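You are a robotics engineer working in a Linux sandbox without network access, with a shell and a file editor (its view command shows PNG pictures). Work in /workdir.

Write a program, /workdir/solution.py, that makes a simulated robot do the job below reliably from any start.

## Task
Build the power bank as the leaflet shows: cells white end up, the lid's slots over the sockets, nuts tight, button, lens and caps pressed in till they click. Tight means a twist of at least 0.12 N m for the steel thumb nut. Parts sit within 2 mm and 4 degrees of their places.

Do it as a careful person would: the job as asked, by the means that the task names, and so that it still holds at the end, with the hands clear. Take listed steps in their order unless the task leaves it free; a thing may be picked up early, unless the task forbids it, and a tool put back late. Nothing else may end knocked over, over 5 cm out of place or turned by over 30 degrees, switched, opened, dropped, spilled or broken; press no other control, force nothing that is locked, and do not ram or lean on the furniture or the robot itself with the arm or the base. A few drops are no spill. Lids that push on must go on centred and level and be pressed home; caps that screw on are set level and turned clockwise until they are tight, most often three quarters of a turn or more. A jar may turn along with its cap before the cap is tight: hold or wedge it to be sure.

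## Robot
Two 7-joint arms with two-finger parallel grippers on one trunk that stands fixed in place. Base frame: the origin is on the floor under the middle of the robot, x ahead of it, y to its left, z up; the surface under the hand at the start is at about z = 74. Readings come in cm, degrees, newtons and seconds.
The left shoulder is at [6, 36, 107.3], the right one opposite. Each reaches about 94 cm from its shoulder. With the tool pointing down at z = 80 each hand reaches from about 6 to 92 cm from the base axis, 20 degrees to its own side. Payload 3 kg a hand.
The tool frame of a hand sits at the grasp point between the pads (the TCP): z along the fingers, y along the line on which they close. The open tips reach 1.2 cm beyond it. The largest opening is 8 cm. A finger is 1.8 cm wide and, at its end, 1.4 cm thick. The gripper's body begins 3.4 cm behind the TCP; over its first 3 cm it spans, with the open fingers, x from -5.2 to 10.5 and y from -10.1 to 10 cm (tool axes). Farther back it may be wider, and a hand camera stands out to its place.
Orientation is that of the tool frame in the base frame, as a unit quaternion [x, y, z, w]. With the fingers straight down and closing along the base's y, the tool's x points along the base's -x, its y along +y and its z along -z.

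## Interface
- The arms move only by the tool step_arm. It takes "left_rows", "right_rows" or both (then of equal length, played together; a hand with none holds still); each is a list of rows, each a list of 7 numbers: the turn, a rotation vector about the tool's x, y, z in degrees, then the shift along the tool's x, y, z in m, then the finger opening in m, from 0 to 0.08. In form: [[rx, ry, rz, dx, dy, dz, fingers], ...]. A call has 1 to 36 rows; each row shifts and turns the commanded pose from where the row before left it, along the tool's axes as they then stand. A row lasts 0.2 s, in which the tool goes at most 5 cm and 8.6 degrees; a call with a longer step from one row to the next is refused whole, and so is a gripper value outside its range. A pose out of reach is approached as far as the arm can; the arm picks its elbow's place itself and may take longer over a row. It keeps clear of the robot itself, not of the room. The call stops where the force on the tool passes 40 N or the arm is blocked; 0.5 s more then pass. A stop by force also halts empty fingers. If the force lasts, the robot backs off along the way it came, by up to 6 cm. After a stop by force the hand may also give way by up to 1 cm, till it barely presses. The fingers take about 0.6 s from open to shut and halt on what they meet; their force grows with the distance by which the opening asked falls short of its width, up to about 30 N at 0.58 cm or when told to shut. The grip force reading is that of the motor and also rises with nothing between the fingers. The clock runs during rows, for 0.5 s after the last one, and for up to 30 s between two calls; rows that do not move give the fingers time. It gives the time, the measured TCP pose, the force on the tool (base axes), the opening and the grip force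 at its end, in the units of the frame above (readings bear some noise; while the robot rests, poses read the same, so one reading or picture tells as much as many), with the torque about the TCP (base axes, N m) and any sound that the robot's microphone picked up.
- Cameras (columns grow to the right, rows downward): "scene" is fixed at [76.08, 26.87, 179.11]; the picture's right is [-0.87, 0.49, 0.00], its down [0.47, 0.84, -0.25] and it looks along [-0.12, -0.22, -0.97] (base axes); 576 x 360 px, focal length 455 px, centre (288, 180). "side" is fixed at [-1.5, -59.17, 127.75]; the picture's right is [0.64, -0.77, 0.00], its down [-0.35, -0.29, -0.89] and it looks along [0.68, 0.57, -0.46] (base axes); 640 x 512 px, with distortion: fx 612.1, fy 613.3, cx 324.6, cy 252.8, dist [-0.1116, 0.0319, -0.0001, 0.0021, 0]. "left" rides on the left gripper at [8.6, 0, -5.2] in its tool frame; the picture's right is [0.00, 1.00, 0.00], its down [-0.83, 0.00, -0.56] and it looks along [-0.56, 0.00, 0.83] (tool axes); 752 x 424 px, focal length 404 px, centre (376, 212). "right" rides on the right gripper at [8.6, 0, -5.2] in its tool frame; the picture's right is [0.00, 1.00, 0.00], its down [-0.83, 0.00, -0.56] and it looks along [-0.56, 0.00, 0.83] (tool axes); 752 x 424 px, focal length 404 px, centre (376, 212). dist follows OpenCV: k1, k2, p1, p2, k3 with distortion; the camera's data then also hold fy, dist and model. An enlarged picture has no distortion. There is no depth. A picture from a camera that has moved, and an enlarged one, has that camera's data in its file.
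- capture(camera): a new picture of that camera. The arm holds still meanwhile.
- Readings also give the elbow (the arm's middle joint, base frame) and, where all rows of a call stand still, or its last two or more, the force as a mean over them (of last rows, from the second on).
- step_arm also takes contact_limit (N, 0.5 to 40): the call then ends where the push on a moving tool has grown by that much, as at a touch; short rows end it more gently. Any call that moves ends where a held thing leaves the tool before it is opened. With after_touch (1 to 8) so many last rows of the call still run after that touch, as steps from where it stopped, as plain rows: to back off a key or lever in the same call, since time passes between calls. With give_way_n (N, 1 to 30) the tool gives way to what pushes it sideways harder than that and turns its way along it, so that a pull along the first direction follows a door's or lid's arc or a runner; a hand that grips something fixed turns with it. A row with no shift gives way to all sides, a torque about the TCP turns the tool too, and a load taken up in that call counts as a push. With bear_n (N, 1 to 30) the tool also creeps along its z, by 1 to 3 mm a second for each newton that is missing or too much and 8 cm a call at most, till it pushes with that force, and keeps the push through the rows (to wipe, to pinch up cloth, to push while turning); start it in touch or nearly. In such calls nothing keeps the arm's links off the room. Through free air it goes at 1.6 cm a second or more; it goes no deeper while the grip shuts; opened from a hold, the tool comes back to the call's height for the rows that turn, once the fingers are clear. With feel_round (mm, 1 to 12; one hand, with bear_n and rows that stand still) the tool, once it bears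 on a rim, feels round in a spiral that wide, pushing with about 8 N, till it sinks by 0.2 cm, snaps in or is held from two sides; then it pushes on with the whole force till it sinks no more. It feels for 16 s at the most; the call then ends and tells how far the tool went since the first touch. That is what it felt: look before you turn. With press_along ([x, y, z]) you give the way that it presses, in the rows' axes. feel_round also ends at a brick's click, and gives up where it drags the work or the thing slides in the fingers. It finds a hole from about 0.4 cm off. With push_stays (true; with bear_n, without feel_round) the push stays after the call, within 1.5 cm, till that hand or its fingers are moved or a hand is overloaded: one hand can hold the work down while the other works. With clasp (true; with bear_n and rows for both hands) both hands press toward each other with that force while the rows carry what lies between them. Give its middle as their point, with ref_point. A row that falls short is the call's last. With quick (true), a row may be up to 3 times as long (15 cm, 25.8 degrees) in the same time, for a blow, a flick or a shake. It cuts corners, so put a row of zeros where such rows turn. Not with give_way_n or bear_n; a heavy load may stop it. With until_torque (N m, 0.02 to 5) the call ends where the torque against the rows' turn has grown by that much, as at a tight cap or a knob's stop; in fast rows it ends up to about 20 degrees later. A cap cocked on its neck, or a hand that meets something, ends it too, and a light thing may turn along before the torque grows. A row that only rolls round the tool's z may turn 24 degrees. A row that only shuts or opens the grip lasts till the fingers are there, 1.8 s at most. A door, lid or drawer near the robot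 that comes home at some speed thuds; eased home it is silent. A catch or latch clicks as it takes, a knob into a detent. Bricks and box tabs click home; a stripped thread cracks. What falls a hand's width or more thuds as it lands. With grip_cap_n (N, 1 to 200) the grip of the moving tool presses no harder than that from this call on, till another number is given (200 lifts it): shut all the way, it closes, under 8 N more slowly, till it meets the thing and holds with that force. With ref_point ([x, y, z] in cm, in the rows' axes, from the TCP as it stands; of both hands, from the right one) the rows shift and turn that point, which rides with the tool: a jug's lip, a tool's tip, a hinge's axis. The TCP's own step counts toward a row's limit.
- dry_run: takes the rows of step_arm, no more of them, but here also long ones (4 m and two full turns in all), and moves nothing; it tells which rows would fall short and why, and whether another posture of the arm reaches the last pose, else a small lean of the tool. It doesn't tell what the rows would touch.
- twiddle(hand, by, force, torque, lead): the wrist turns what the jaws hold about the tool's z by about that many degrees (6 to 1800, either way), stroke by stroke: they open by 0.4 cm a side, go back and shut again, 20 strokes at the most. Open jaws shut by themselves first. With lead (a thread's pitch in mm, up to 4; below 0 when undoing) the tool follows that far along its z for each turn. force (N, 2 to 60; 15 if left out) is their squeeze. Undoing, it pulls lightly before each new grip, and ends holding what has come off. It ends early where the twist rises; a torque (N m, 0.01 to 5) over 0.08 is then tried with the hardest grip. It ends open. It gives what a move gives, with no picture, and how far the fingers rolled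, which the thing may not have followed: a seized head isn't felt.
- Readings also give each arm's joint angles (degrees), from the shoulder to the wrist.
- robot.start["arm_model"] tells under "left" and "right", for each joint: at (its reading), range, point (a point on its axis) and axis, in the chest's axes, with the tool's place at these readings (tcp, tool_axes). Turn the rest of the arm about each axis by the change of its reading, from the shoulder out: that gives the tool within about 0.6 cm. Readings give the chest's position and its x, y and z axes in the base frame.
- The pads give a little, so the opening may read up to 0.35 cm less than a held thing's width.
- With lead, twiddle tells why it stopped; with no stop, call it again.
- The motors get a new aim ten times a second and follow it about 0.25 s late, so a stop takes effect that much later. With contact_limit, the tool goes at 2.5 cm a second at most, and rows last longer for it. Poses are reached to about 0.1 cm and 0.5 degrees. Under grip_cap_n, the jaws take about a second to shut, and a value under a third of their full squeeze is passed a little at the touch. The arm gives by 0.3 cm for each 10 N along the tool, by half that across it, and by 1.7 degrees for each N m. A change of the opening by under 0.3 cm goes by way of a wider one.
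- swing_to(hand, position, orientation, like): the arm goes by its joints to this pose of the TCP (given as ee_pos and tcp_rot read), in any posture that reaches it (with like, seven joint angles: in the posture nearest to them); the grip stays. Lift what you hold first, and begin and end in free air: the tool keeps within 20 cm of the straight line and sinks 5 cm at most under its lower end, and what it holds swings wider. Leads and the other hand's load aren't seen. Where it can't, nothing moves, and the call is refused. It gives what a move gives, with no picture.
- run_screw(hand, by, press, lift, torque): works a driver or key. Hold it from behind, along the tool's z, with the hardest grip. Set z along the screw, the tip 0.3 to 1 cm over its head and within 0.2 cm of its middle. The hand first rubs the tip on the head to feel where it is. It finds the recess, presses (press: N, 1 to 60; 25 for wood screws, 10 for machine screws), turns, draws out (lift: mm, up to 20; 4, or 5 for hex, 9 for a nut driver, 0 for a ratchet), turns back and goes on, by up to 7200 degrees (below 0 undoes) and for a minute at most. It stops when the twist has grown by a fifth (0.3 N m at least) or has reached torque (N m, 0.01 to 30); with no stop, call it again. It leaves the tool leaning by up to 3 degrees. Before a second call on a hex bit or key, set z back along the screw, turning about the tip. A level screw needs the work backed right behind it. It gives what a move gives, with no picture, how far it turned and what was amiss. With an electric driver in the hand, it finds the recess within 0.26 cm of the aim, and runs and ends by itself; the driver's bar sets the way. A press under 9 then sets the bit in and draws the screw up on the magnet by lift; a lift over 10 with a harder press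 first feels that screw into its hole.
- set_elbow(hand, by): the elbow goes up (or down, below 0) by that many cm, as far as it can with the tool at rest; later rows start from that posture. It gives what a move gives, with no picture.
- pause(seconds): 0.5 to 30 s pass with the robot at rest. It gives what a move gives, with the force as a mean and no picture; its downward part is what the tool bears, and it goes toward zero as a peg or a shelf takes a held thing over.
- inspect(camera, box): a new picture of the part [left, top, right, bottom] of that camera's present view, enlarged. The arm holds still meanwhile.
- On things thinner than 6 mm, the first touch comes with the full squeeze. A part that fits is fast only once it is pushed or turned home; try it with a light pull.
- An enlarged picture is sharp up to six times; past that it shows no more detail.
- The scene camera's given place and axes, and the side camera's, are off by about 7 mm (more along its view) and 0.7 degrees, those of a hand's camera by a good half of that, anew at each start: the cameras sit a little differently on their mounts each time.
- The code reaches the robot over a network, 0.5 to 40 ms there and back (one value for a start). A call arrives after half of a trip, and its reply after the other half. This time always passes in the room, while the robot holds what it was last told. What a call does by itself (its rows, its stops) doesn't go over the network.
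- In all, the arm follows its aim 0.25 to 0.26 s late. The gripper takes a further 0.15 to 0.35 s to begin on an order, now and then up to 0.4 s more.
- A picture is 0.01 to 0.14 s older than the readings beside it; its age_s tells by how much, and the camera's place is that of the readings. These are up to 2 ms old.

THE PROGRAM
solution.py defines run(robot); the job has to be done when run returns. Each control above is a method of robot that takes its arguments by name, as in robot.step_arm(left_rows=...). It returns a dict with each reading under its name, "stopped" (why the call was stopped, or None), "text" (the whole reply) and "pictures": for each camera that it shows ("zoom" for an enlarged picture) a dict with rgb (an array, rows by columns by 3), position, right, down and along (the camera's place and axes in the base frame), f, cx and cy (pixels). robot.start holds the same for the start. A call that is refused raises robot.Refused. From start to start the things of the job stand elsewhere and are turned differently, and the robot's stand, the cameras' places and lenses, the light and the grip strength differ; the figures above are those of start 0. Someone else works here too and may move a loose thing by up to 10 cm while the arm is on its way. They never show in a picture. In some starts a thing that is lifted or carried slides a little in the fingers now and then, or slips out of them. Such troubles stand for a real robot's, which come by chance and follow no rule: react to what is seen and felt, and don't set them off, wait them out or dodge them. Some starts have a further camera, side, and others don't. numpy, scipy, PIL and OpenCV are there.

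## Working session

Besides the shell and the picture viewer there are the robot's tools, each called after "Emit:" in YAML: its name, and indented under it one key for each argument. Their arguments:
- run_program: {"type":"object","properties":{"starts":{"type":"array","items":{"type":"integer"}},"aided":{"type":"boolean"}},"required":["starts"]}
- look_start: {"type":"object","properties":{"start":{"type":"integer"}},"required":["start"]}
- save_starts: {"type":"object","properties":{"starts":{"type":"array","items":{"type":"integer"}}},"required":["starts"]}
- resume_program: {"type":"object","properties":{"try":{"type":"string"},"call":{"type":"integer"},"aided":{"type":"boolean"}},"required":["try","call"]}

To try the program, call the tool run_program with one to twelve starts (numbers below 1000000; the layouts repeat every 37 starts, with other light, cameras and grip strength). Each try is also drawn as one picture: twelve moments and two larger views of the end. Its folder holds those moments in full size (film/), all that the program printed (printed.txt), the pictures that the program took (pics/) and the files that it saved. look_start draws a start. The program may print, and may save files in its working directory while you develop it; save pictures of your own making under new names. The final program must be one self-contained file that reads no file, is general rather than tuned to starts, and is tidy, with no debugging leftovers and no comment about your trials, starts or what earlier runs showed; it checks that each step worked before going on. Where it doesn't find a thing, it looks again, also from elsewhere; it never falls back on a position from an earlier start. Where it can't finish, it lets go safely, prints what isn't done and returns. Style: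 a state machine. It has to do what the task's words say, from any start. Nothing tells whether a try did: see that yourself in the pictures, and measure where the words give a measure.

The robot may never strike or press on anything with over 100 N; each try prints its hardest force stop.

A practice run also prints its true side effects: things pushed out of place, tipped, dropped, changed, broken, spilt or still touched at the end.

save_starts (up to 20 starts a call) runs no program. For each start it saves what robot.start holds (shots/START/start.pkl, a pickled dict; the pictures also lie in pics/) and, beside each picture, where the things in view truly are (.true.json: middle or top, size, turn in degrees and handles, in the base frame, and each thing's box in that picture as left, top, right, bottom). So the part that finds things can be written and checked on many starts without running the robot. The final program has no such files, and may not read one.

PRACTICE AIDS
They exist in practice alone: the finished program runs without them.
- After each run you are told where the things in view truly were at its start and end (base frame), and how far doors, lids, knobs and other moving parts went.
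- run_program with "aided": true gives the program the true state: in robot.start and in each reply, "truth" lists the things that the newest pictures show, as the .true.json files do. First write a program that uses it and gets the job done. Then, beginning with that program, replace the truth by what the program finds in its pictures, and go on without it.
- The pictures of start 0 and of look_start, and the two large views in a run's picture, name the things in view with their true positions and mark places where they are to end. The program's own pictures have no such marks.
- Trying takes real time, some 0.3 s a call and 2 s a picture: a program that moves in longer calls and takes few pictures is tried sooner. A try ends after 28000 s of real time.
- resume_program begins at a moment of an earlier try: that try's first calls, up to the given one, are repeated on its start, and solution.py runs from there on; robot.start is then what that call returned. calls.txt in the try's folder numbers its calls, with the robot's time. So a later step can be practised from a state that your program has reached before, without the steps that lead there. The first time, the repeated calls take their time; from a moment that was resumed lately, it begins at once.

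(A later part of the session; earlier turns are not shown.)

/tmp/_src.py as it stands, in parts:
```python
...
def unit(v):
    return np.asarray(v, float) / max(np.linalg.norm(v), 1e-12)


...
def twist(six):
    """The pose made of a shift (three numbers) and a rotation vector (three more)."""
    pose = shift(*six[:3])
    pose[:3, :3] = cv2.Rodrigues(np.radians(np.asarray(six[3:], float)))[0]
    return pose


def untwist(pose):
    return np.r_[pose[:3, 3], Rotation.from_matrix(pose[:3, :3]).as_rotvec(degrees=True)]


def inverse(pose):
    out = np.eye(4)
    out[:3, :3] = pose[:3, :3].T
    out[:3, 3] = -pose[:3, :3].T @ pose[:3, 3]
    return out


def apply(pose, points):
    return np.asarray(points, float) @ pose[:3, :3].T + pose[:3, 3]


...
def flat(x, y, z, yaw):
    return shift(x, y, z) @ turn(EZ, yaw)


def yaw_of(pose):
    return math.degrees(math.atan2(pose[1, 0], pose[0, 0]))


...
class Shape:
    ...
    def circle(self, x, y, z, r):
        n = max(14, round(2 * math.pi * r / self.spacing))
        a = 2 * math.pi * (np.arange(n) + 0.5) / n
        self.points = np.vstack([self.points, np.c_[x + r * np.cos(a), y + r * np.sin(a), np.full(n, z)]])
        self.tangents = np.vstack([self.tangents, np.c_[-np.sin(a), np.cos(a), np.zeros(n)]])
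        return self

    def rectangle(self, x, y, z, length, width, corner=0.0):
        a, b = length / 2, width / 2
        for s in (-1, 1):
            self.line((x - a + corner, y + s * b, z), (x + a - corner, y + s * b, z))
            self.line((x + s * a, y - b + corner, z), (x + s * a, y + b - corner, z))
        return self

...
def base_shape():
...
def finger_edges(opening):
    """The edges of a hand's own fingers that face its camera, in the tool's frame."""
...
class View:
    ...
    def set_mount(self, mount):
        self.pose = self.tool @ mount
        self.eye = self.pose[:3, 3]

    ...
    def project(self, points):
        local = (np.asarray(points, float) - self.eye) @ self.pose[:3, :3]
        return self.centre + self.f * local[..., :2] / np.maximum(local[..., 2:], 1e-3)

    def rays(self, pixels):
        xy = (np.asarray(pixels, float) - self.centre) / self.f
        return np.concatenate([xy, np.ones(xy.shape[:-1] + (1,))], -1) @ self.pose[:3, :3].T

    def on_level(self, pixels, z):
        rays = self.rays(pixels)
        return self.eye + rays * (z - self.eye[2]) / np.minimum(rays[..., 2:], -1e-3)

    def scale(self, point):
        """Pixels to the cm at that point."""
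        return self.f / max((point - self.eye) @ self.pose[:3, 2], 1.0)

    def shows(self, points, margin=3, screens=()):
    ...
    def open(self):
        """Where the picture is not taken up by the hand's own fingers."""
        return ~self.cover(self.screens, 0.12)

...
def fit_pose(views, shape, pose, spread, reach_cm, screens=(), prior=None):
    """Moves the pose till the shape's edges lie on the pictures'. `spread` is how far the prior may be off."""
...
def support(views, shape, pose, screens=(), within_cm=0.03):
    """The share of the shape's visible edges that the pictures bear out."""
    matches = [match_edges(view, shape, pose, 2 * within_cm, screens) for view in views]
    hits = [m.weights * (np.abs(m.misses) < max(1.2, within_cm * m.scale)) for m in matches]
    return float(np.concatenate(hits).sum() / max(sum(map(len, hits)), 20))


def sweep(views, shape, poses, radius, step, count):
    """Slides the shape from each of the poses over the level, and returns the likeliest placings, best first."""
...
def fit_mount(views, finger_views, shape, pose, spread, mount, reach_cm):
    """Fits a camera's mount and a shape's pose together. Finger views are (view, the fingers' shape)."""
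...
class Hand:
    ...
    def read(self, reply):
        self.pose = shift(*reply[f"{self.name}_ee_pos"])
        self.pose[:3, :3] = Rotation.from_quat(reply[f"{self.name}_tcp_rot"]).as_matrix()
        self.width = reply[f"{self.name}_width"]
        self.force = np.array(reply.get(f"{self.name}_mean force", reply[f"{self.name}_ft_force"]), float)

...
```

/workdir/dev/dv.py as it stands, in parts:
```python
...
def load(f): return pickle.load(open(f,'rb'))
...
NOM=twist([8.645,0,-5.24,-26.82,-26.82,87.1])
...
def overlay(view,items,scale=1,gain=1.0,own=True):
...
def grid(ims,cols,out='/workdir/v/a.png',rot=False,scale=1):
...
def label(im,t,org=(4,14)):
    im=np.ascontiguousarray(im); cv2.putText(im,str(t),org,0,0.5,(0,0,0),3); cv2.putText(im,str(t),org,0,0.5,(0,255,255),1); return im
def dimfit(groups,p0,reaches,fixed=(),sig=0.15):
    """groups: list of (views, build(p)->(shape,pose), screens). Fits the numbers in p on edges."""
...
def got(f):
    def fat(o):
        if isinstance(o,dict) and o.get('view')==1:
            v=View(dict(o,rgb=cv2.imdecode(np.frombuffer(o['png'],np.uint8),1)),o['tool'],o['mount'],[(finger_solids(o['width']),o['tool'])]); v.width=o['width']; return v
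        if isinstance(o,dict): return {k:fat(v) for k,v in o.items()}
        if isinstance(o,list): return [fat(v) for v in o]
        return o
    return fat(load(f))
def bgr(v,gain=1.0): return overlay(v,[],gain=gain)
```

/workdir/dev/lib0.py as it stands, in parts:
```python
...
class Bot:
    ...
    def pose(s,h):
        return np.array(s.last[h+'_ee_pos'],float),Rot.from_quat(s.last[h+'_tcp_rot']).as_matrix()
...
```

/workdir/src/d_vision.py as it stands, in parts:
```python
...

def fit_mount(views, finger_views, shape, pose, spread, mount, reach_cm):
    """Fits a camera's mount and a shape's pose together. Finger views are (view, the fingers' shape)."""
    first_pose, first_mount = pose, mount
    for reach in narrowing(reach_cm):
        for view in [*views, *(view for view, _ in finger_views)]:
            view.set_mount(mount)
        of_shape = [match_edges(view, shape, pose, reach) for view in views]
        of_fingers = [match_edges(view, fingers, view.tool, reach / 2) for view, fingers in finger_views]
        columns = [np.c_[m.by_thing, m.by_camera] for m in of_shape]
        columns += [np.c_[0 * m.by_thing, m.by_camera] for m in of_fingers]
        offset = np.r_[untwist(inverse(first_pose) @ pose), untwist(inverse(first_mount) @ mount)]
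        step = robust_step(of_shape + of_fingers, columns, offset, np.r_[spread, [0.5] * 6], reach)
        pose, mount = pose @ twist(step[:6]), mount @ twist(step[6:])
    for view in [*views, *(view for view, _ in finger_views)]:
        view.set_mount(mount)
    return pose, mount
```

View /workdir/v/a.png

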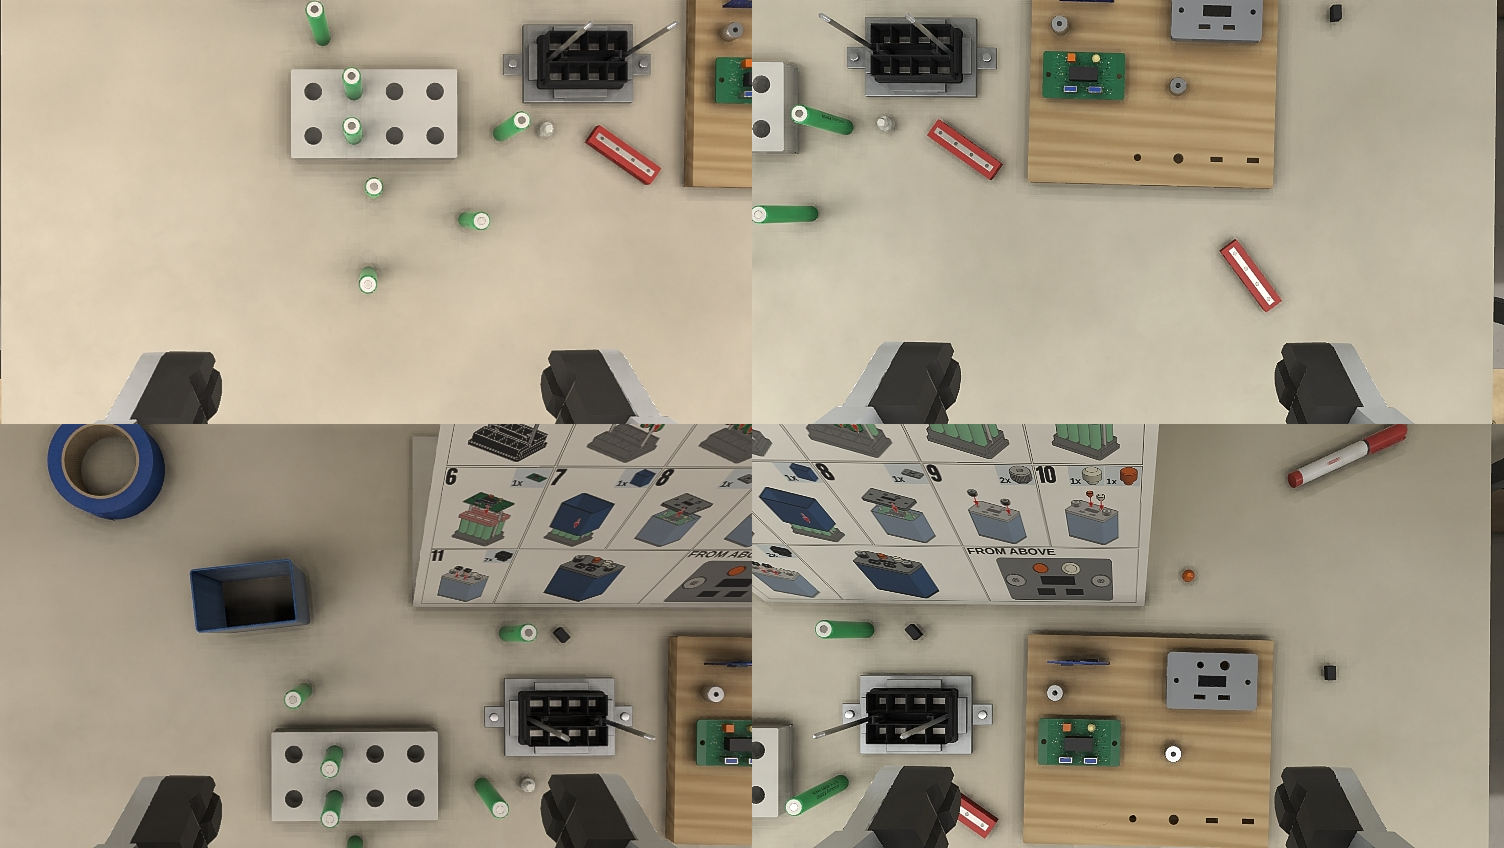

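View /workdir/start0/pics/000_scene.png

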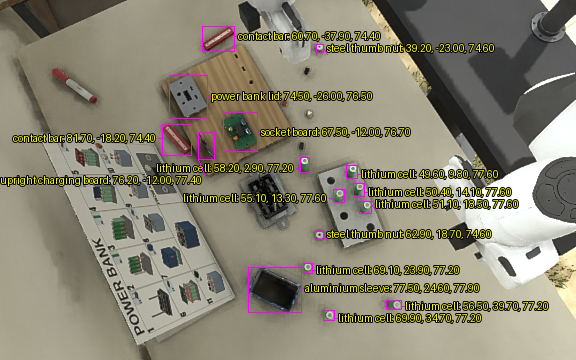

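```bash
cd /workdir; cat > /tmp/t.py <<'E'
exec(open('/workdir/dev/dv.py').read())
b=base_shape()
def first_guess(views,shape,pose,mount):
    marks=np.vstack(shape.corners)[::7]
    seen=[]
    for v in views:
        v.set_mount(mount)
        c=[fit_pose([v],shape,p,[.3,.3,.3,.5,.5,2],.2) for p in sweep([v],shape,[pose],1.8,.12,2)]
        seen.append(v.project(apply(max(c,key=lambda p:support([v],shape,p,within_cm=.05)),marks)))
    def misses(x):
        out=[x[3:]/.4]
        for v,px in zip(views,seen):
            v.set_mount(mount@twist(x[3:]))
            out.append((v.project(apply(pose@flat(x[0],x[1],0,x[2]),marks))-px).ravel()/v.scale(pose[:3,3])/.2)
        return np.concatenate(out)
    x=least_squares(misses,np.zeros(9),loss='soft_l1',f_scale=.5).x
    return pose@flat(x[0],x[1],0,x[2]),mount@twist(x[3:])
for s in range(185,197):
    o=got(f'runs/032_start{s}/out.pkl'); t=time.time()
    vs=[q['full'] for q in o['survey']]; best=(0,)
    for p in sweep(vs,b,[flat(66,-5,74,y) for y in range(-180,0,10)],(32,50),.5,4):
        use=[v for v in vs if v.shows(apply(p,b.skin)).mean()>.3]
        if not use: continue
        q=fit_pose(use,b,p,[1,1,.01,.01,.01,6],.6); best=max(best,(support(use,b,q,within_cm=.12),q),key=lambda t:t[0])
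    B=best[1]; msg=[s,B[:2,3].round(2),round(yaw_of(B),1)]
    for h,c in o['cal'].items():
        P,M=first_guess(c['views'],b,B,NOM)
        P,M=fit_mount(c['views'],[(c['finger'],finger_edges(c['finger'].width))],b,P,[1,1,.02,.05,.05,2],M,.2)
        msg+=['|',P[:2,3].round(2),round(yaw_of(P),1),round(support(c['views'],b,P),2),untwist(inverse(NOM)@M).round(2)]
    print(*msg,round(time.time()-t,1))
E
python3 /tmp/t.py
```

```text
185 [69.23  4.98] -89.9 | [69.01  4.98] -90.0 0.81 [ 0.29 -0.36  0.53 -0.26 -0.29  0.15] | [69.01  4.99] -90.1 0.8 [-0.05 -0.1   0.48 -0.3  -0.11 -0.14] 4.8
186 [69.13 -4.41] -90.3 | [69.   -5.02] -90.1 0.84 [-0.2  -0.27  0.39 -0.06  0.44  0.17] | [69. -5.] -90.0 0.73 [ 0.18 -0.14  0.21 -0.26  0.32 -0.31] 4.4
187 [ 68.46 -10.3 ] -90.2 | [ 68.98 -10.02] -89.9 0.84 [ 0.36 -0.58  0.39  0.3  -0.1  -0.3 ] | [ 68.99 -10.01] -90.0 0.82 [-0.18 -0.17 -0.08  0.41 -0.19 -0.01] 4.5
188 [69.01 -4.93] -90.1 | [69.02 -5.  ] -90.0 0.8 [-0.22 -0.14 -0.25 -0.38 -0.43 -0.29] | [69.02 -5.  ] -90.1 0.81 [ 0.04  0.04  0.76 -0.14 -0.08  0.19] 4.8
189 [69.15  5.11] -89.9 | [69.01  4.99] -90.0 0.83 [ 0.14  0.08 -0.04  0.01 -0.04  0.37] | [69.01  5.  ] -89.9 0.86 [-0.45  0.37 -0.11  0.23  0.16 -0.08] 4.9
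190 [78.64 -9.88] -90.1 | [ 78.98 -10.02] -90.1 0.84 [ 0.15 -0.39  0.14 -0.07  0.17 -0.23] | [ 79.   -10.03] -90.0 0.82 [ 0.18 -0.4  -0.04 -0.24 -0.13  0.1 ] 4.5
191 [69.15  5.12] -90.1 | [69.    4.99] -90.1 0.77 [ 0.23 -0.05  0.01 -0.27 -0.15 -0.04] | [68.97  4.98] -89.9 0.73 [-0.05  0.06  0.57 -0.05 -0.05 -0.26] 4.9
192 [68.96  5.37] -89.7 | [68.99  4.99] -90.0 0.83 [ 0.16 -0.1  -0.33 -0.02  0.19  0.36] | [68.99  5.  ] -89.9 0.85 [-0.08  0.16  0.38 -0.05  0.17  0.05] 4.6
193 [68.42 -5.17] -90.7 | [68.99 -5.01] -90.1 0.78 [-0.19  0.03  0.    0.41  0.05 -0.67] | [68.99 -5.03] -90.0 0.8 [ 0.16 -0.3  -0.33 -0.18 -0.1  -0.17] 4.8
194 [68.95 -0.35] -90.3 | [69.   -0.02] -90.0 0.74 [ 0.1   0.16  0.78 -0.19 -0.11 -0.34] | [69.01 -0.03] -90.0 0.77 [ 0.   -0.13 -0.92 -0.54  0.03 -0.02] 4.7
195 [69.3   5.14] -90.0 | [68.98  5.01] -90.1 0.8 [ 0.27  0.35  1.03 -0.19 -0.15 -0.04] | [69.    4.99] -89.9 0.84 [-0.29 -0.28  0.61 -0.23  0.06 -0.16] 5.1
196 [68.45 -0.48] -90.2 | [69.   -0.01] -90.2 0.81 [-0.53 -0.27  0.35  0.24 -0.34 -0.32] | [69.   -0.01] -90.0 0.76 [-0.16 -0.11 -0.46  0.03 -0.07  0.15] 4.5
```

```bash
cd /workdir; python3 - <<'E'
s=open('src/d_vision.py').read()
new='''def rough_mount(views, shape, pose, mount):
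    """A first guess of a camera's mount and a standing shape's pose, from where each view alone shows the shape."""
    marks = np.vstack(shape.corners)[::7]
    seen = []
    for view in views:
        view.set_mount(mount)
        fits = [fit_pose([view], shape, guess, [0.3, 0.3, 0.3, 0.5, 0.5, 2], 0.2)
                for guess in sweep([view], shape, [pose], 1.8, 0.12, 2)]
        seen.append(view.project(apply(max(fits, key=lambda fit: support([view], shape, fit, within_cm=0.05)), marks)))

    def misses(x):
        moved = apply(pose @ flat(x[0], x[1], 0, x[2]), marks)
        for view in views:
            view.set_mount(mount @ twist(x[3:]))
        return np.concatenate([x[3:] / 0.4, *((view.project(moved) - pixels).ravel() / view.scale(pose[:3, 3]) / 0.2
                                              for view, pixels in zip(views, seen))])

    x = least_squares(misses, np.zeros(9), loss="soft_l1", f_scale=0.5).x
    return pose @ flat(x[0], x[1], 0, x[2]), mount @ twist(x[3:])


def fit_mount('''
s=s.replace('def fit_mount(',new)
open('src/d_vision.py','w').write(s)
E
cat > /tmp/t.py <<'E'
exec(open('/workdir/dev/dv.py').read())
b=base_shape(); os.makedirs('data',exist_ok=True)
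cal={}
for s in range(185,197):
    o=got(f'runs/032_start{s}/out.pkl')
    vs=[q['full'] for q in o['survey']]; best=(0,)
    for p in sweep(vs,b,[flat(66,-5,74,y) for y in range(-180,0,10)],(32,50),.5,4):
        use=[v for v in vs if v.shows(apply(p,b.skin)).mean()>.3]
        if not use: continue
        q=fit_pose(use,b,p,[1,1,.01,.01,.01,6],.6); best=max(best,(support(use,b,q,within_cm=.12),q),key=lambda t:t[0])
    B=best[1]; cal[s]={}
    for h,c in o['cal'].items():
        P,M=rough_mount(c['views'],b,B,NOM)
        P,M=fit_mount(c['views'],[(c['finger'],finger_edges(c['finger'].width))],b,P,[1,1,.02,.05,.05,2],M,.2)
        cal[s][h]=M; cal[s]['base']=P
pickle.dump(cal,open('data/cal.pkl','wb'))
print(o['survey'][0]['tiles'][0].rgb.shape,o['survey'][0]['tiles'][0].f)
E
python3 /tmp/t.py
cat >> dev/dv.py <<'E'

def scene(s):
    """survey views with calibrated mounts"""
    o=got(sorted(glob.glob(f'/workdir/runs/*_start{s}/out.pkl'))[-1] if not 185<=s<197 else f'/workdir/runs/032_start{s}/out.pkl')
    cal=load('/workdir/data/cal.pkl').get(s) or {**{h:c['mount'] for h,c in o['cal'].items()},'base':o['cal']['right']['base']}
    for q in o['survey']:
        for v in [q['full'],*q['tiles']]: v.set_mount(cal[q['hand']])
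    o['base']=cal['base']; o['fulls']=[q['full'] for q in o['survey']]; o['tiles']=[t for q in o['survey'] for t in q['tiles']]
    return o
def ortho(views,z=74.,res=8,xr=(28,104),yr=(-66,56)):
    xs=np.arange(xr[1],xr[0],-1/res); ys=np.arange(yr[1],yr[0],-1/res)
    P=np.stack([*np.meshgrid(xs,ys,indexing='ij'),np.full((len(xs),len(ys)),z)],-1)
    best=np.full(P.shape[:2],1e9); im=np.zeros(P.shape[:2]+(3,),np.uint8)
    for v in views:
        px=v.project(P).astype(np.float32); ok=cv2.remap(v.open.astype(np.uint8),px[...,0],px[...,1],cv2.INTER_NEAREST)>0
        d=np.where(ok,np.linalg.norm(P-v.eye,axis=2),1e9); m=d<best; best[m]=d[m]
        im[m]=cv2.remap(v.rgb[:,:,::-1],px[...,0],px[...,1],cv2.INTER_LINEAR)[m]
    return im
E
cat > /tmp/t.py <<'E'
exec(open('/workdir/dev/dv.py').read())
grid([label(ortho(scene(s)['fulls'],res=5.4),s) for s in range(185,197)],3)
E
python3 /tmp/t.py
```

```text
(424, 752, 3) 722.2
```

View /workdir/v/a.png

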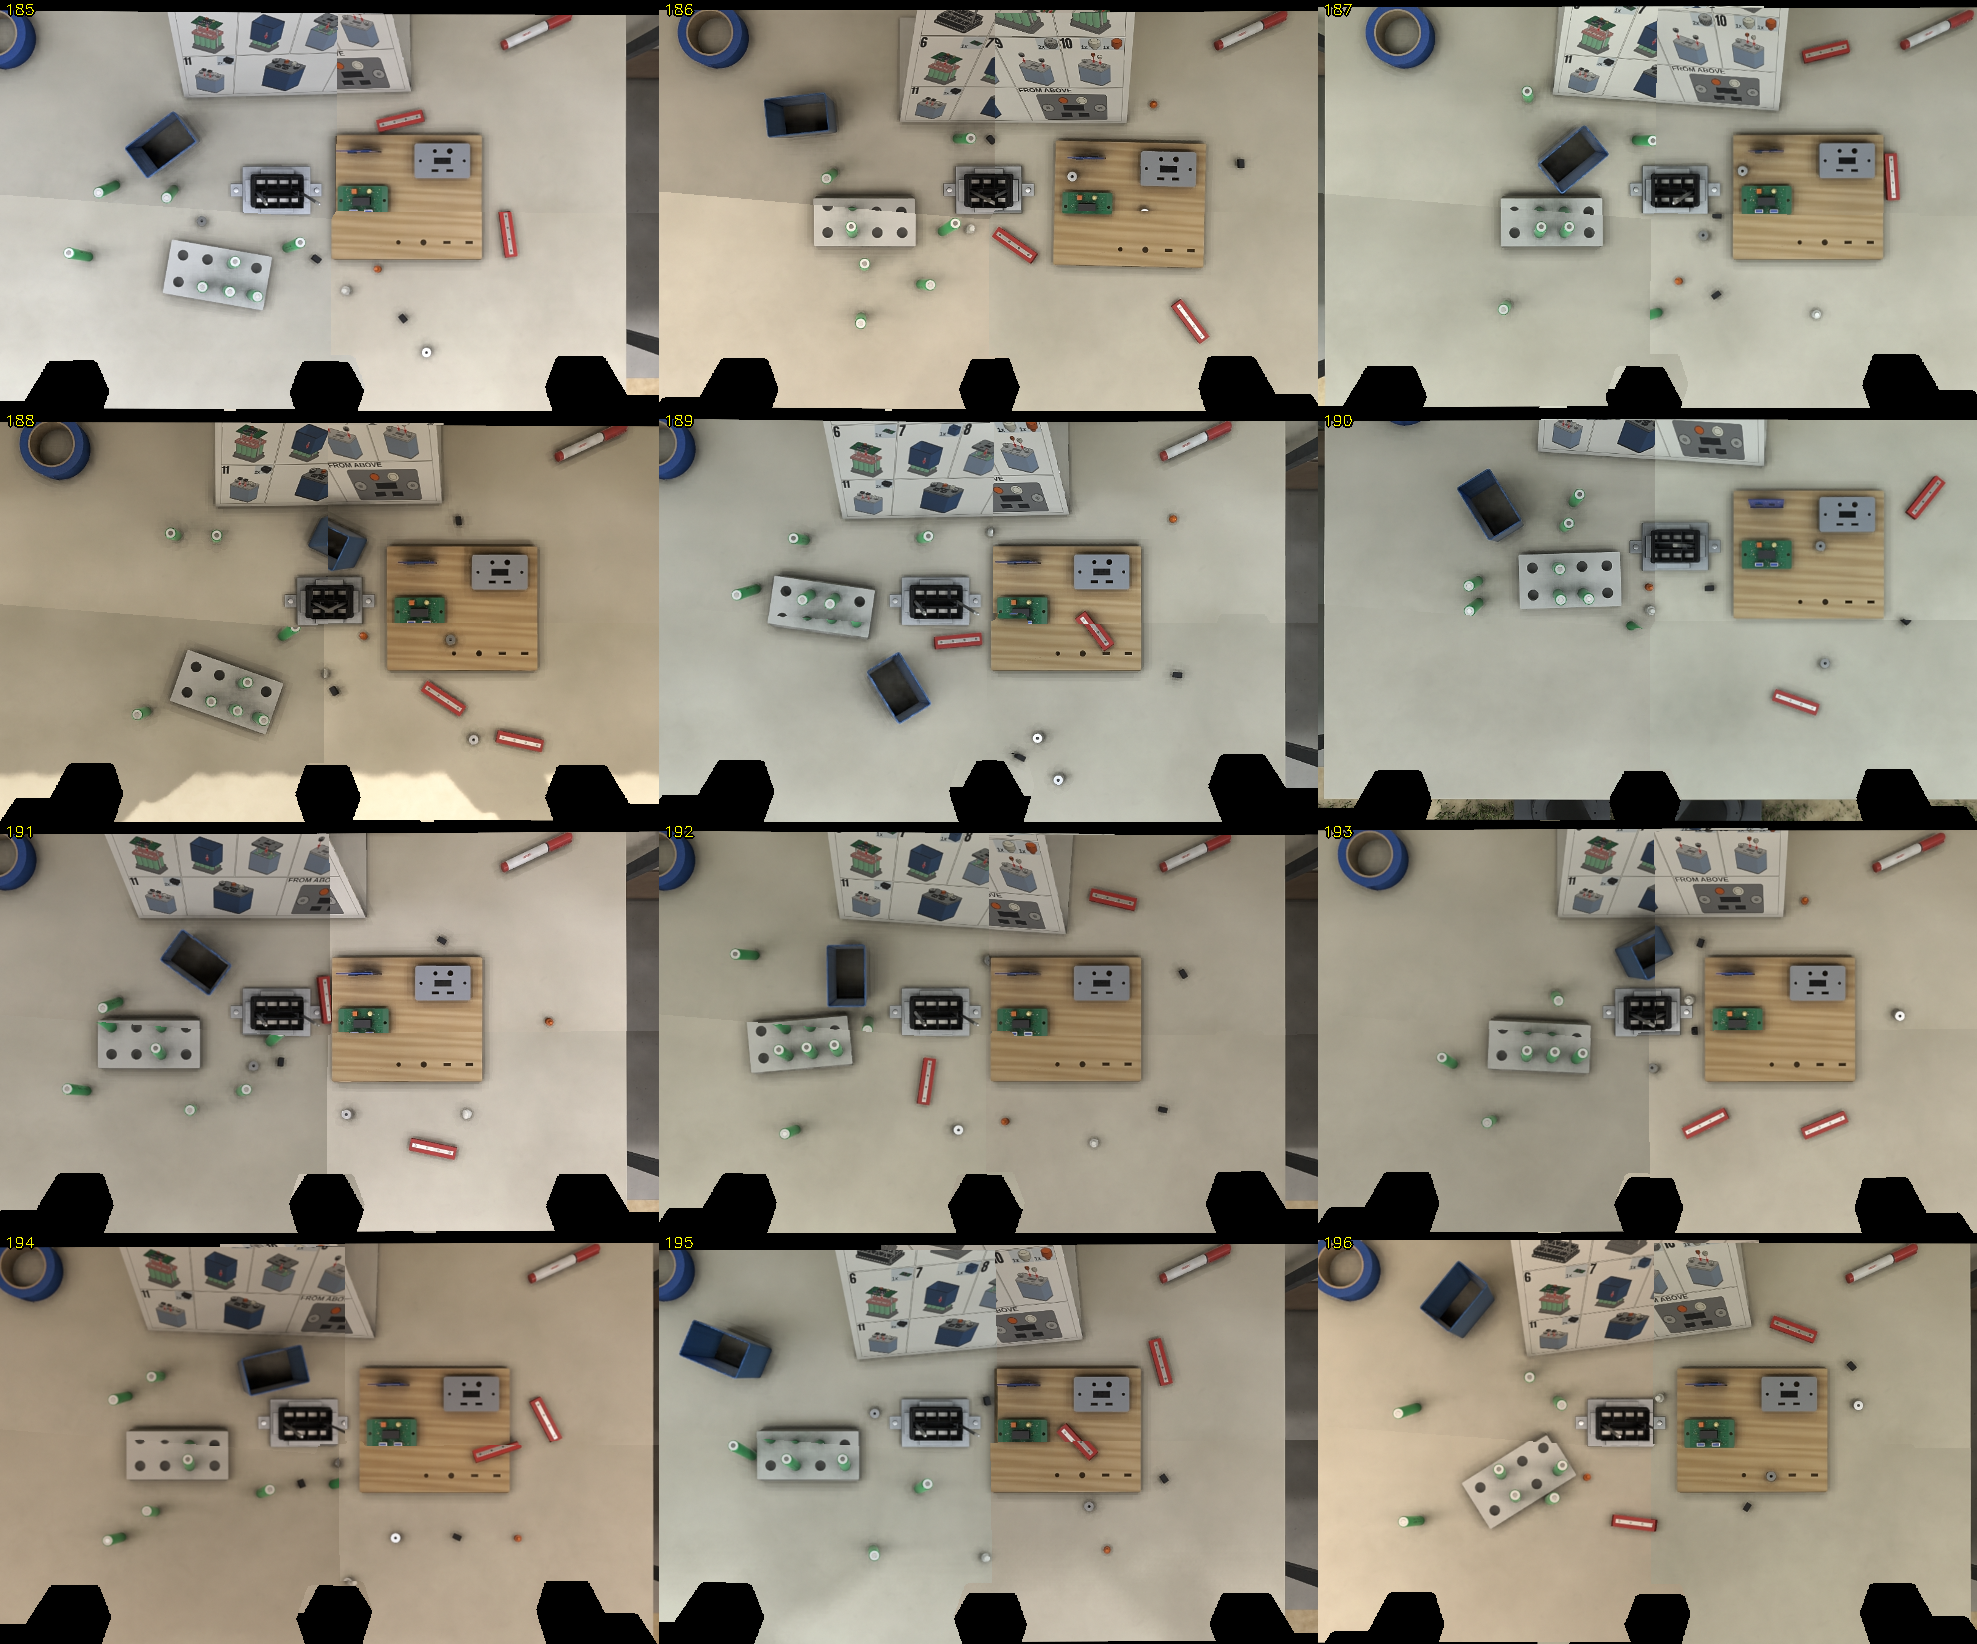

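```bash
cd /workdir; cat > /tmp/t.py <<'E'
exec(open('/workdir/dev/dv.py').read())
o=scene(186)
ims=[cv2.imread('shots/1/pics/000_side.png'),cv2.resize(cv2.imread('shots/1/pics/000_scene.png'),None,fx=1.3,fy=1.3),bgr(o['survey'][3]['tiles'][0]),bgr(o['survey'][3]['tiles'][1]),bgr(o['survey'][2]['tiles'][2]),bgr(o['survey'][0]['tiles'][2])]
grid(ims,2)
st=load('shots/1/start.pkl'); print(st.keys())
for c in ('scene','side','left','right'):
    print(c,[ (t['name'],t['centre'],t['size'],t['yaw'],t['tilt']) for t in json.load(open(f'shots/1/pics/000_{c}.true.json'))['things'] if 'cell' not in t['name']][-7:])
E
python3 /tmp/t.py
```

```text
dict_keys(['stopped', 'text', 'time_s', 'left_ee_pos', 'left_tcp_rot', 'left_ft_force', 'left_ft_torque', 'left_width', 'left_gripper_force', 'left_joint angles', 'left_elbow', 'right_ee_pos', 'right_tcp_rot', 'right_ft_force', 'right_ft_torque', 'right_width', 'right_gripper_force', 'right_joint angles', 'right_elbow', 'chest position', 'chest axes', 'pictures', 'arm_model'])
scene [('contact bar', [58.7, -10.0, 74.4], [8.5, 2.2, 0.9], -125.0, 0), ('contact bar', [44.7, -42.0, 74.4], [8.5, 2.2, 0.9], 37.0, 0), ('socket board', [66.4, -23.4, 76.7], [8.8, 5.0, 0.9], -91.0, 0), ('aluminium sleeve', [82.0, 28.1, 77.9], [9.6, 6.0, 7.8], 96.0, 0), ('power bank lid', [73.1, -37.6, 76.5], [9.6, 6.0, 0.7], -91.0, 0), ('steel thumb nut', [65.3, -33.5, 76.0], [1.8, 1.8, 1.3], -53.0, 0), ('steel thumb nut', [71.8, -20.9, 76.0], [1.8, 1.8, 1.3], -58.0, 0)]
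side [('contact bar', [58.7, -10.0, 74.4], [8.5, 2.2, 0.9], -125.0, 0), ('contact bar', [44.7, -42.0, 74.4], [8.5, 2.2, 0.9], 37.0, 0), ('socket board', [66.4, -23.4, 76.7], [8.8, 5.0, 0.9], -91.0, 0), ('aluminium sleeve', [82.0, 28.1, 77.9], [9.6, 6.0, 7.8], 96.0, 0), ('power bank lid', [73.1, -37.6, 76.5], [9.6, 6.0, 0.7], -91.0, 0), ('steel thumb nut', [65.3, -33.5, 76.0], [1.8, 1.8, 1.3], -53.0, 0), ('steel thumb nut', [71.8, -20.9, 76.0], [1.8, 1.8, 1.3], -58.0, 0)]
left [('contact bar', [58.7, -10.0, 74.4], [8.5, 2.2, 0.9], -125.0, 0), ('contact bar', [44.7, -42.0, 74.4], [8.5, 2.2, 0.9], 37.0, 0), ('socket board', [66.4, -23.4, 76.7], [8.8, 5.0, 0.9], -91.0, 0), ('aluminium sleeve', [82.0, 28.1, 77.9], [9.6, 6.0, 7.8], 96.0, 0), ('power bank lid', [73.1, -37.6, 76.5], [9.6, 6.0, 0.7], -91.0, 0), ('steel thumb nut', [65.3, -33.5, 76.0], [1.8, 1.8, 1.3], -53.0, 0), ('steel thumb nut', [71.8, -20.9, 76.0], [1.8, 1.8, 1.3], -58.0, 0)]
right [('contact bar', [58.7, -10.0, 74.4], [8.5, 2.2, 0.9], -125.0, 0), ('contact bar', [44.7, -42.0, 74.4], [8.5, 2.2, 0.9], 37.0, 0), ('socket board', [66.4, -23.4, 76.7], [8.8, 5.0, 0.9], -91.0, 0), ('aluminium sleeve', [82.0, 28.1, 77.9], [9.6, 6.0, 7.8], 96.0, 0), ('power bank lid', [73.1, -37.6, 76.5], [9.6, 6.0, 0.7], -91.0, 0), ('steel thumb nut', [65.3, -33.5, 76.0], [1.8, 1.8, 1.3], -53.0, 0), ('steel thumb nut', [71.8, -20.9, 76.0], [1.8, 1.8, 1.3], -58.0, 0)]
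```

View /workdir/v/a.png

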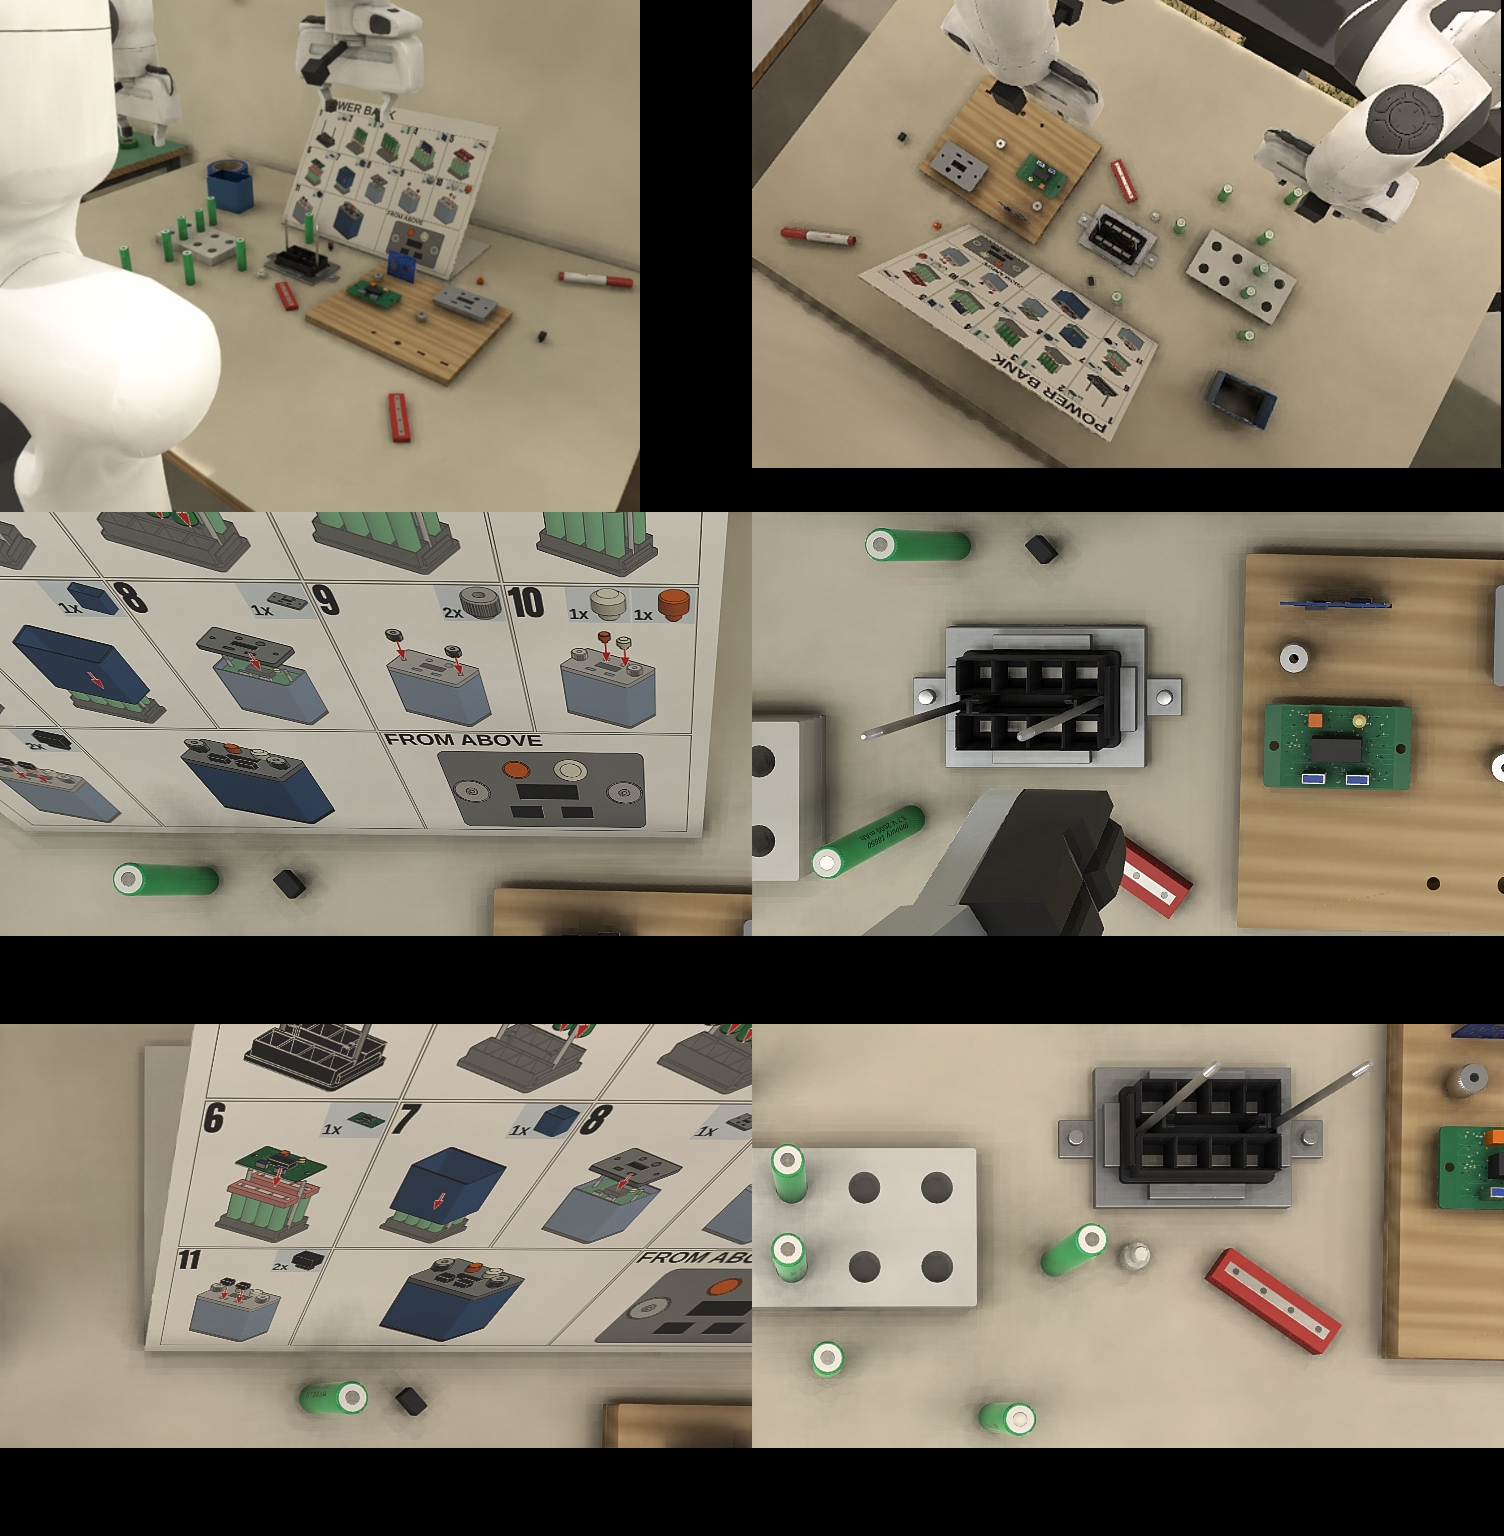

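```bash
cd /workdir; cat >> dev/dv.py <<'E'
def tri(*pairs):
    A=np.zeros((3,3));b=np.zeros(3)
    for v,px in pairs:
        d=unit(v.rays(px)); M=np.eye(3)-np.outer(d,d); A+=M; b+=M@v.eye
    return np.linalg.solve(A,b)
E
cat > /tmp/t.py <<'E'
exec(open('/workdir/dev/dv.py').read())
o=scene(186); A=o['survey'][3]['tiles'][0]; B=o['survey'][2]['tiles'][2]
p=[tri((A,a),(B,b)) for a,b in(((112,69),(578,79)),((195,217),(492,224)),((152,313),(291,321)),((382,220),(685,226)))]
print(np.array(p))
n=unit(np.cross(p[3]-p[1],p[0]-p[1])); print(n)
def on(v,px): d=v.rays(px); return v.eye+d*((p[1]-v.eye)@n)/(d@n)
for px in((701,320),(688,318),(699,74),(728,5),(305,70),(503,73),(335,219),(532,221),(425,317)): print('A',px,on(A,px))
for px in((146,322),(159,319),(206,76),(178,223),(194,2),(394,78),(332,224)): print('B',px,on(B,px))
print('foot',B.on_level((146,23),74.3),B.on_level((146,326),74.3),A.on_level((700,325),74.3))
T=o['survey'][1]['full']; print('tray',[T.on_level(px,75.4) for px in((277,181),(521,188),(385,157),(426,158),(464,159),(501,160))])
R=o['survey'][0]['full']; print('rack',[R.on_level(px,76) for px in((291,69),(456,69),(456,157),(291,157),(313,91),(434,91),(434,135))])
E
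python3 /tmp/t.py
```

```text
[[ 90.688  -5.256  89.523]
 [ 85.826  -4.948  83.766]
 [ 81.689   2.76   75.867]
 [ 85.636 -14.33   84.16 ]]
[-0.762  0.043  0.646]
A (701, 320) [ 81.145 -30.196  79.905]
A (688, 318) [ 81.246 -29.477  79.977]
A (699, 74) [ 90.219 -29.572  90.571]
A (728, 5) [ 91.932 -30.556  92.656]
A (305, 70) [ 90.547 -13.419  89.894]
A (503, 73) [ 90.354 -21.606  90.205]
A (335, 219) [ 85.693 -11.993  84.072]
A (532, 221) [ 85.55  -21.746  84.546]
A (425, 317) [ 81.303 -14.747  79.074]
B (146, 322) [81.486 11.763 77.545]
B (159, 319) [81.639 11.029 77.774]
B (206, 76) [91.067 10.309 88.945]
B (178, 223) [86.076 10.668 83.032]
B (194, 2) [93.04  11.194 91.215]
B (394, 78) [90.861  2.377 89.225]
B (332, 224) [85.936  2.935 83.376]
foot [100.593  11.365  74.3  ] [81.496 11.436 74.3  ] [ 81.268 -30.398  74.3  ]
tray [array([ 55.046, -17.465,  75.4  ]), array([ 54.43 , -44.268,  75.4  ]), array([ 57.745, -29.296,  75.4  ]), array([ 57.662, -33.798,  75.4  ]), array([ 57.577, -37.973,  75.4  ]), array([ 57.491, -42.041,  75.4  ])]
rack [array([67.816, 26.889, 76.   ]), array([67.802,  9.028, 76.   ]), array([58.255,  9.072, 76.   ]), array([58.305, 26.923, 76.   ]), array([65.434, 24.524, 76.   ]), array([65.417, 11.428, 76.   ]), array([60.646, 11.449, 76.   ])]
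```

```bash
cd /workdir; cat > /tmp/t.py <<'E'
exec(open('/workdir/dev/dv.py').read())
o=scene(186); vs=o['tiles']
def leaf(p):
    s=Shape(.6); t=math.radians(p['tx']); W=p['W']/2
    P=lambda u,v:(u,v*math.sin(t),p['z']+v*math.cos(t))
    def L(a,b,n):
        a,b=np.array(a),np.array(b); s.points=np.vstack([s.points,a+np.outer((np.arange(n)+.5)/n,b-a)]); s.tangents=np.vstack([s.tangents,np.tile(unit(b-a),(n,1))])
    for v in('r0','r1','r2'): L(P(-20,p[v]),P(20,p[v]),60)
    L(P(-20,0),P(20,0),60)
    for k in(-1,1): L(P(k*W,0),P(k*W,24),40); L(P(k*p['w'],1),P(k*p['w'],24),40)
    for k in(-1.5,-.5,.5,1.5): L(P(k*p['c'],9.5),P(k*p['c'],24),30)
    return s,flat(p['x'],p['y'],74,p['yaw'])
p=dict(x=81.5,y=-9.5,yaw=-90.3,z=.4,tx=30.,W=42.,w=20.4,c=8.16,r0=.7,r1=9.3,r2=17.9)
use=[v for v in vs if v.shows(apply(leaf(p)[1],leaf(p)[0].points)).mean()>.05]
p=dimfit([(use,leaf,())],p,[.8,.6,.5,.4,.3,.2,.15,.1,.1],sig=1)
ims=[overlay(v,[leaf(p)]) for v in use[:4]]
def tray(p):
    s=Shape(.5)
    s.rectangle(0,0,1.4,27,23); s.points*=[p['L']/27,p['B']/23,p['H']/1.4]
    s.circle(p['a1'],p['b'],p['H'],p['ra']).circle(p['a2'],p['b'],p['H'],p['rb'])
    for k in('a3','a4'): 
        n=len(s.points); s.rectangle(0,0,0,1.3,.6); s.points[n:]=s.points[n:]*[p['l']/1.3,p['w']/.6,1]+[p[k],p['b'],p['H']]
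    return s,flat(p['x'],p['y'],74,p['yaw'])
p=dict(x=66.2,y=-31.1,yaw=-91.3,L=27.,B=23.,H=1.4,a1=-1.6,a2=2.9,a3=7.1,a4=11.1,b=-8.6,ra=.36,rb=.52,l=1.3,w=.6)
use=[v for v in vs if v.shows(apply(tray(p)[1],tray(p)[0].points)).mean()>.05]
p=dimfit([(use,tray,())],p,[.5,.4,.3,.2,.15,.1,.1],sig=.5); ims+=[overlay(o['fulls'][1],[tray(p)])]
def rack(p):
    s=Shape(.5)
    s.rectangle(0,0,2,18,9.7); s.points*=[p['L']/18,p['B']/9.7,p['H']/2]
    for i in range(4):
        for j in(-.5,.5): s.circle((i-1.5)*p['px'],j*p['py'],p['H'],p['r'])
    return s,flat(p['x'],p['y'],74,p['yaw'])
p=dict(x=63.05,y=18,yaw=-90,L=18.,B=9.7,H=2.,px=4.4,py=4.8,r=.98)
use=[v for v in vs if v.shows(apply(rack(p)[1],rack(p)[0].points)).mean()>.05]
p=dimfit([(use,rack,())],p,[.3,.2,.15,.1,.1],sig=.5); ims+=[overlay(o['fulls'][0],[rack(p)])]
grid(ims,2)
E
python3 /tmp/t.py
```

```text
median px [0.21, 0.09, 0.16]
{'x': 81.363, 'y': -9.461, 'yaw': -90.274, 'z': 0.192, 'tx': 29.9, 'W': 42.028, 'w': 20.102, 'c': 8.095, 'r0': 0.819, 'r1': 9.635, 'r2': 18.231}
median px [0.85, 0.1, 0.09, 0.15, 0.81, 0.09, 0.13, 0.07, 0.08]
{'x': 66.256, 'y': -30.97, 'yaw': -91.233, 'L': 27.012, 'B': 23.015, 'H': 1.316, 'a1': -1.503, 'a2': 3.004, 'a3': 7.212, 'a4': 11.222, 'b': -8.521, 'ra': 0.393, 'rb': 0.548, 'l': 1.327, 'w': 0.583}
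median px [0.52, 0.52, 1.12, 0.32, 0.31, 0.11]
{'x': 63.003, 'y': 17.994, 'yaw': -90.03, 'L': 18.013, 'B': 9.61, 'H': 1.957, 'px': 4.403, 'py': 4.8, 'r': 0.951}
```

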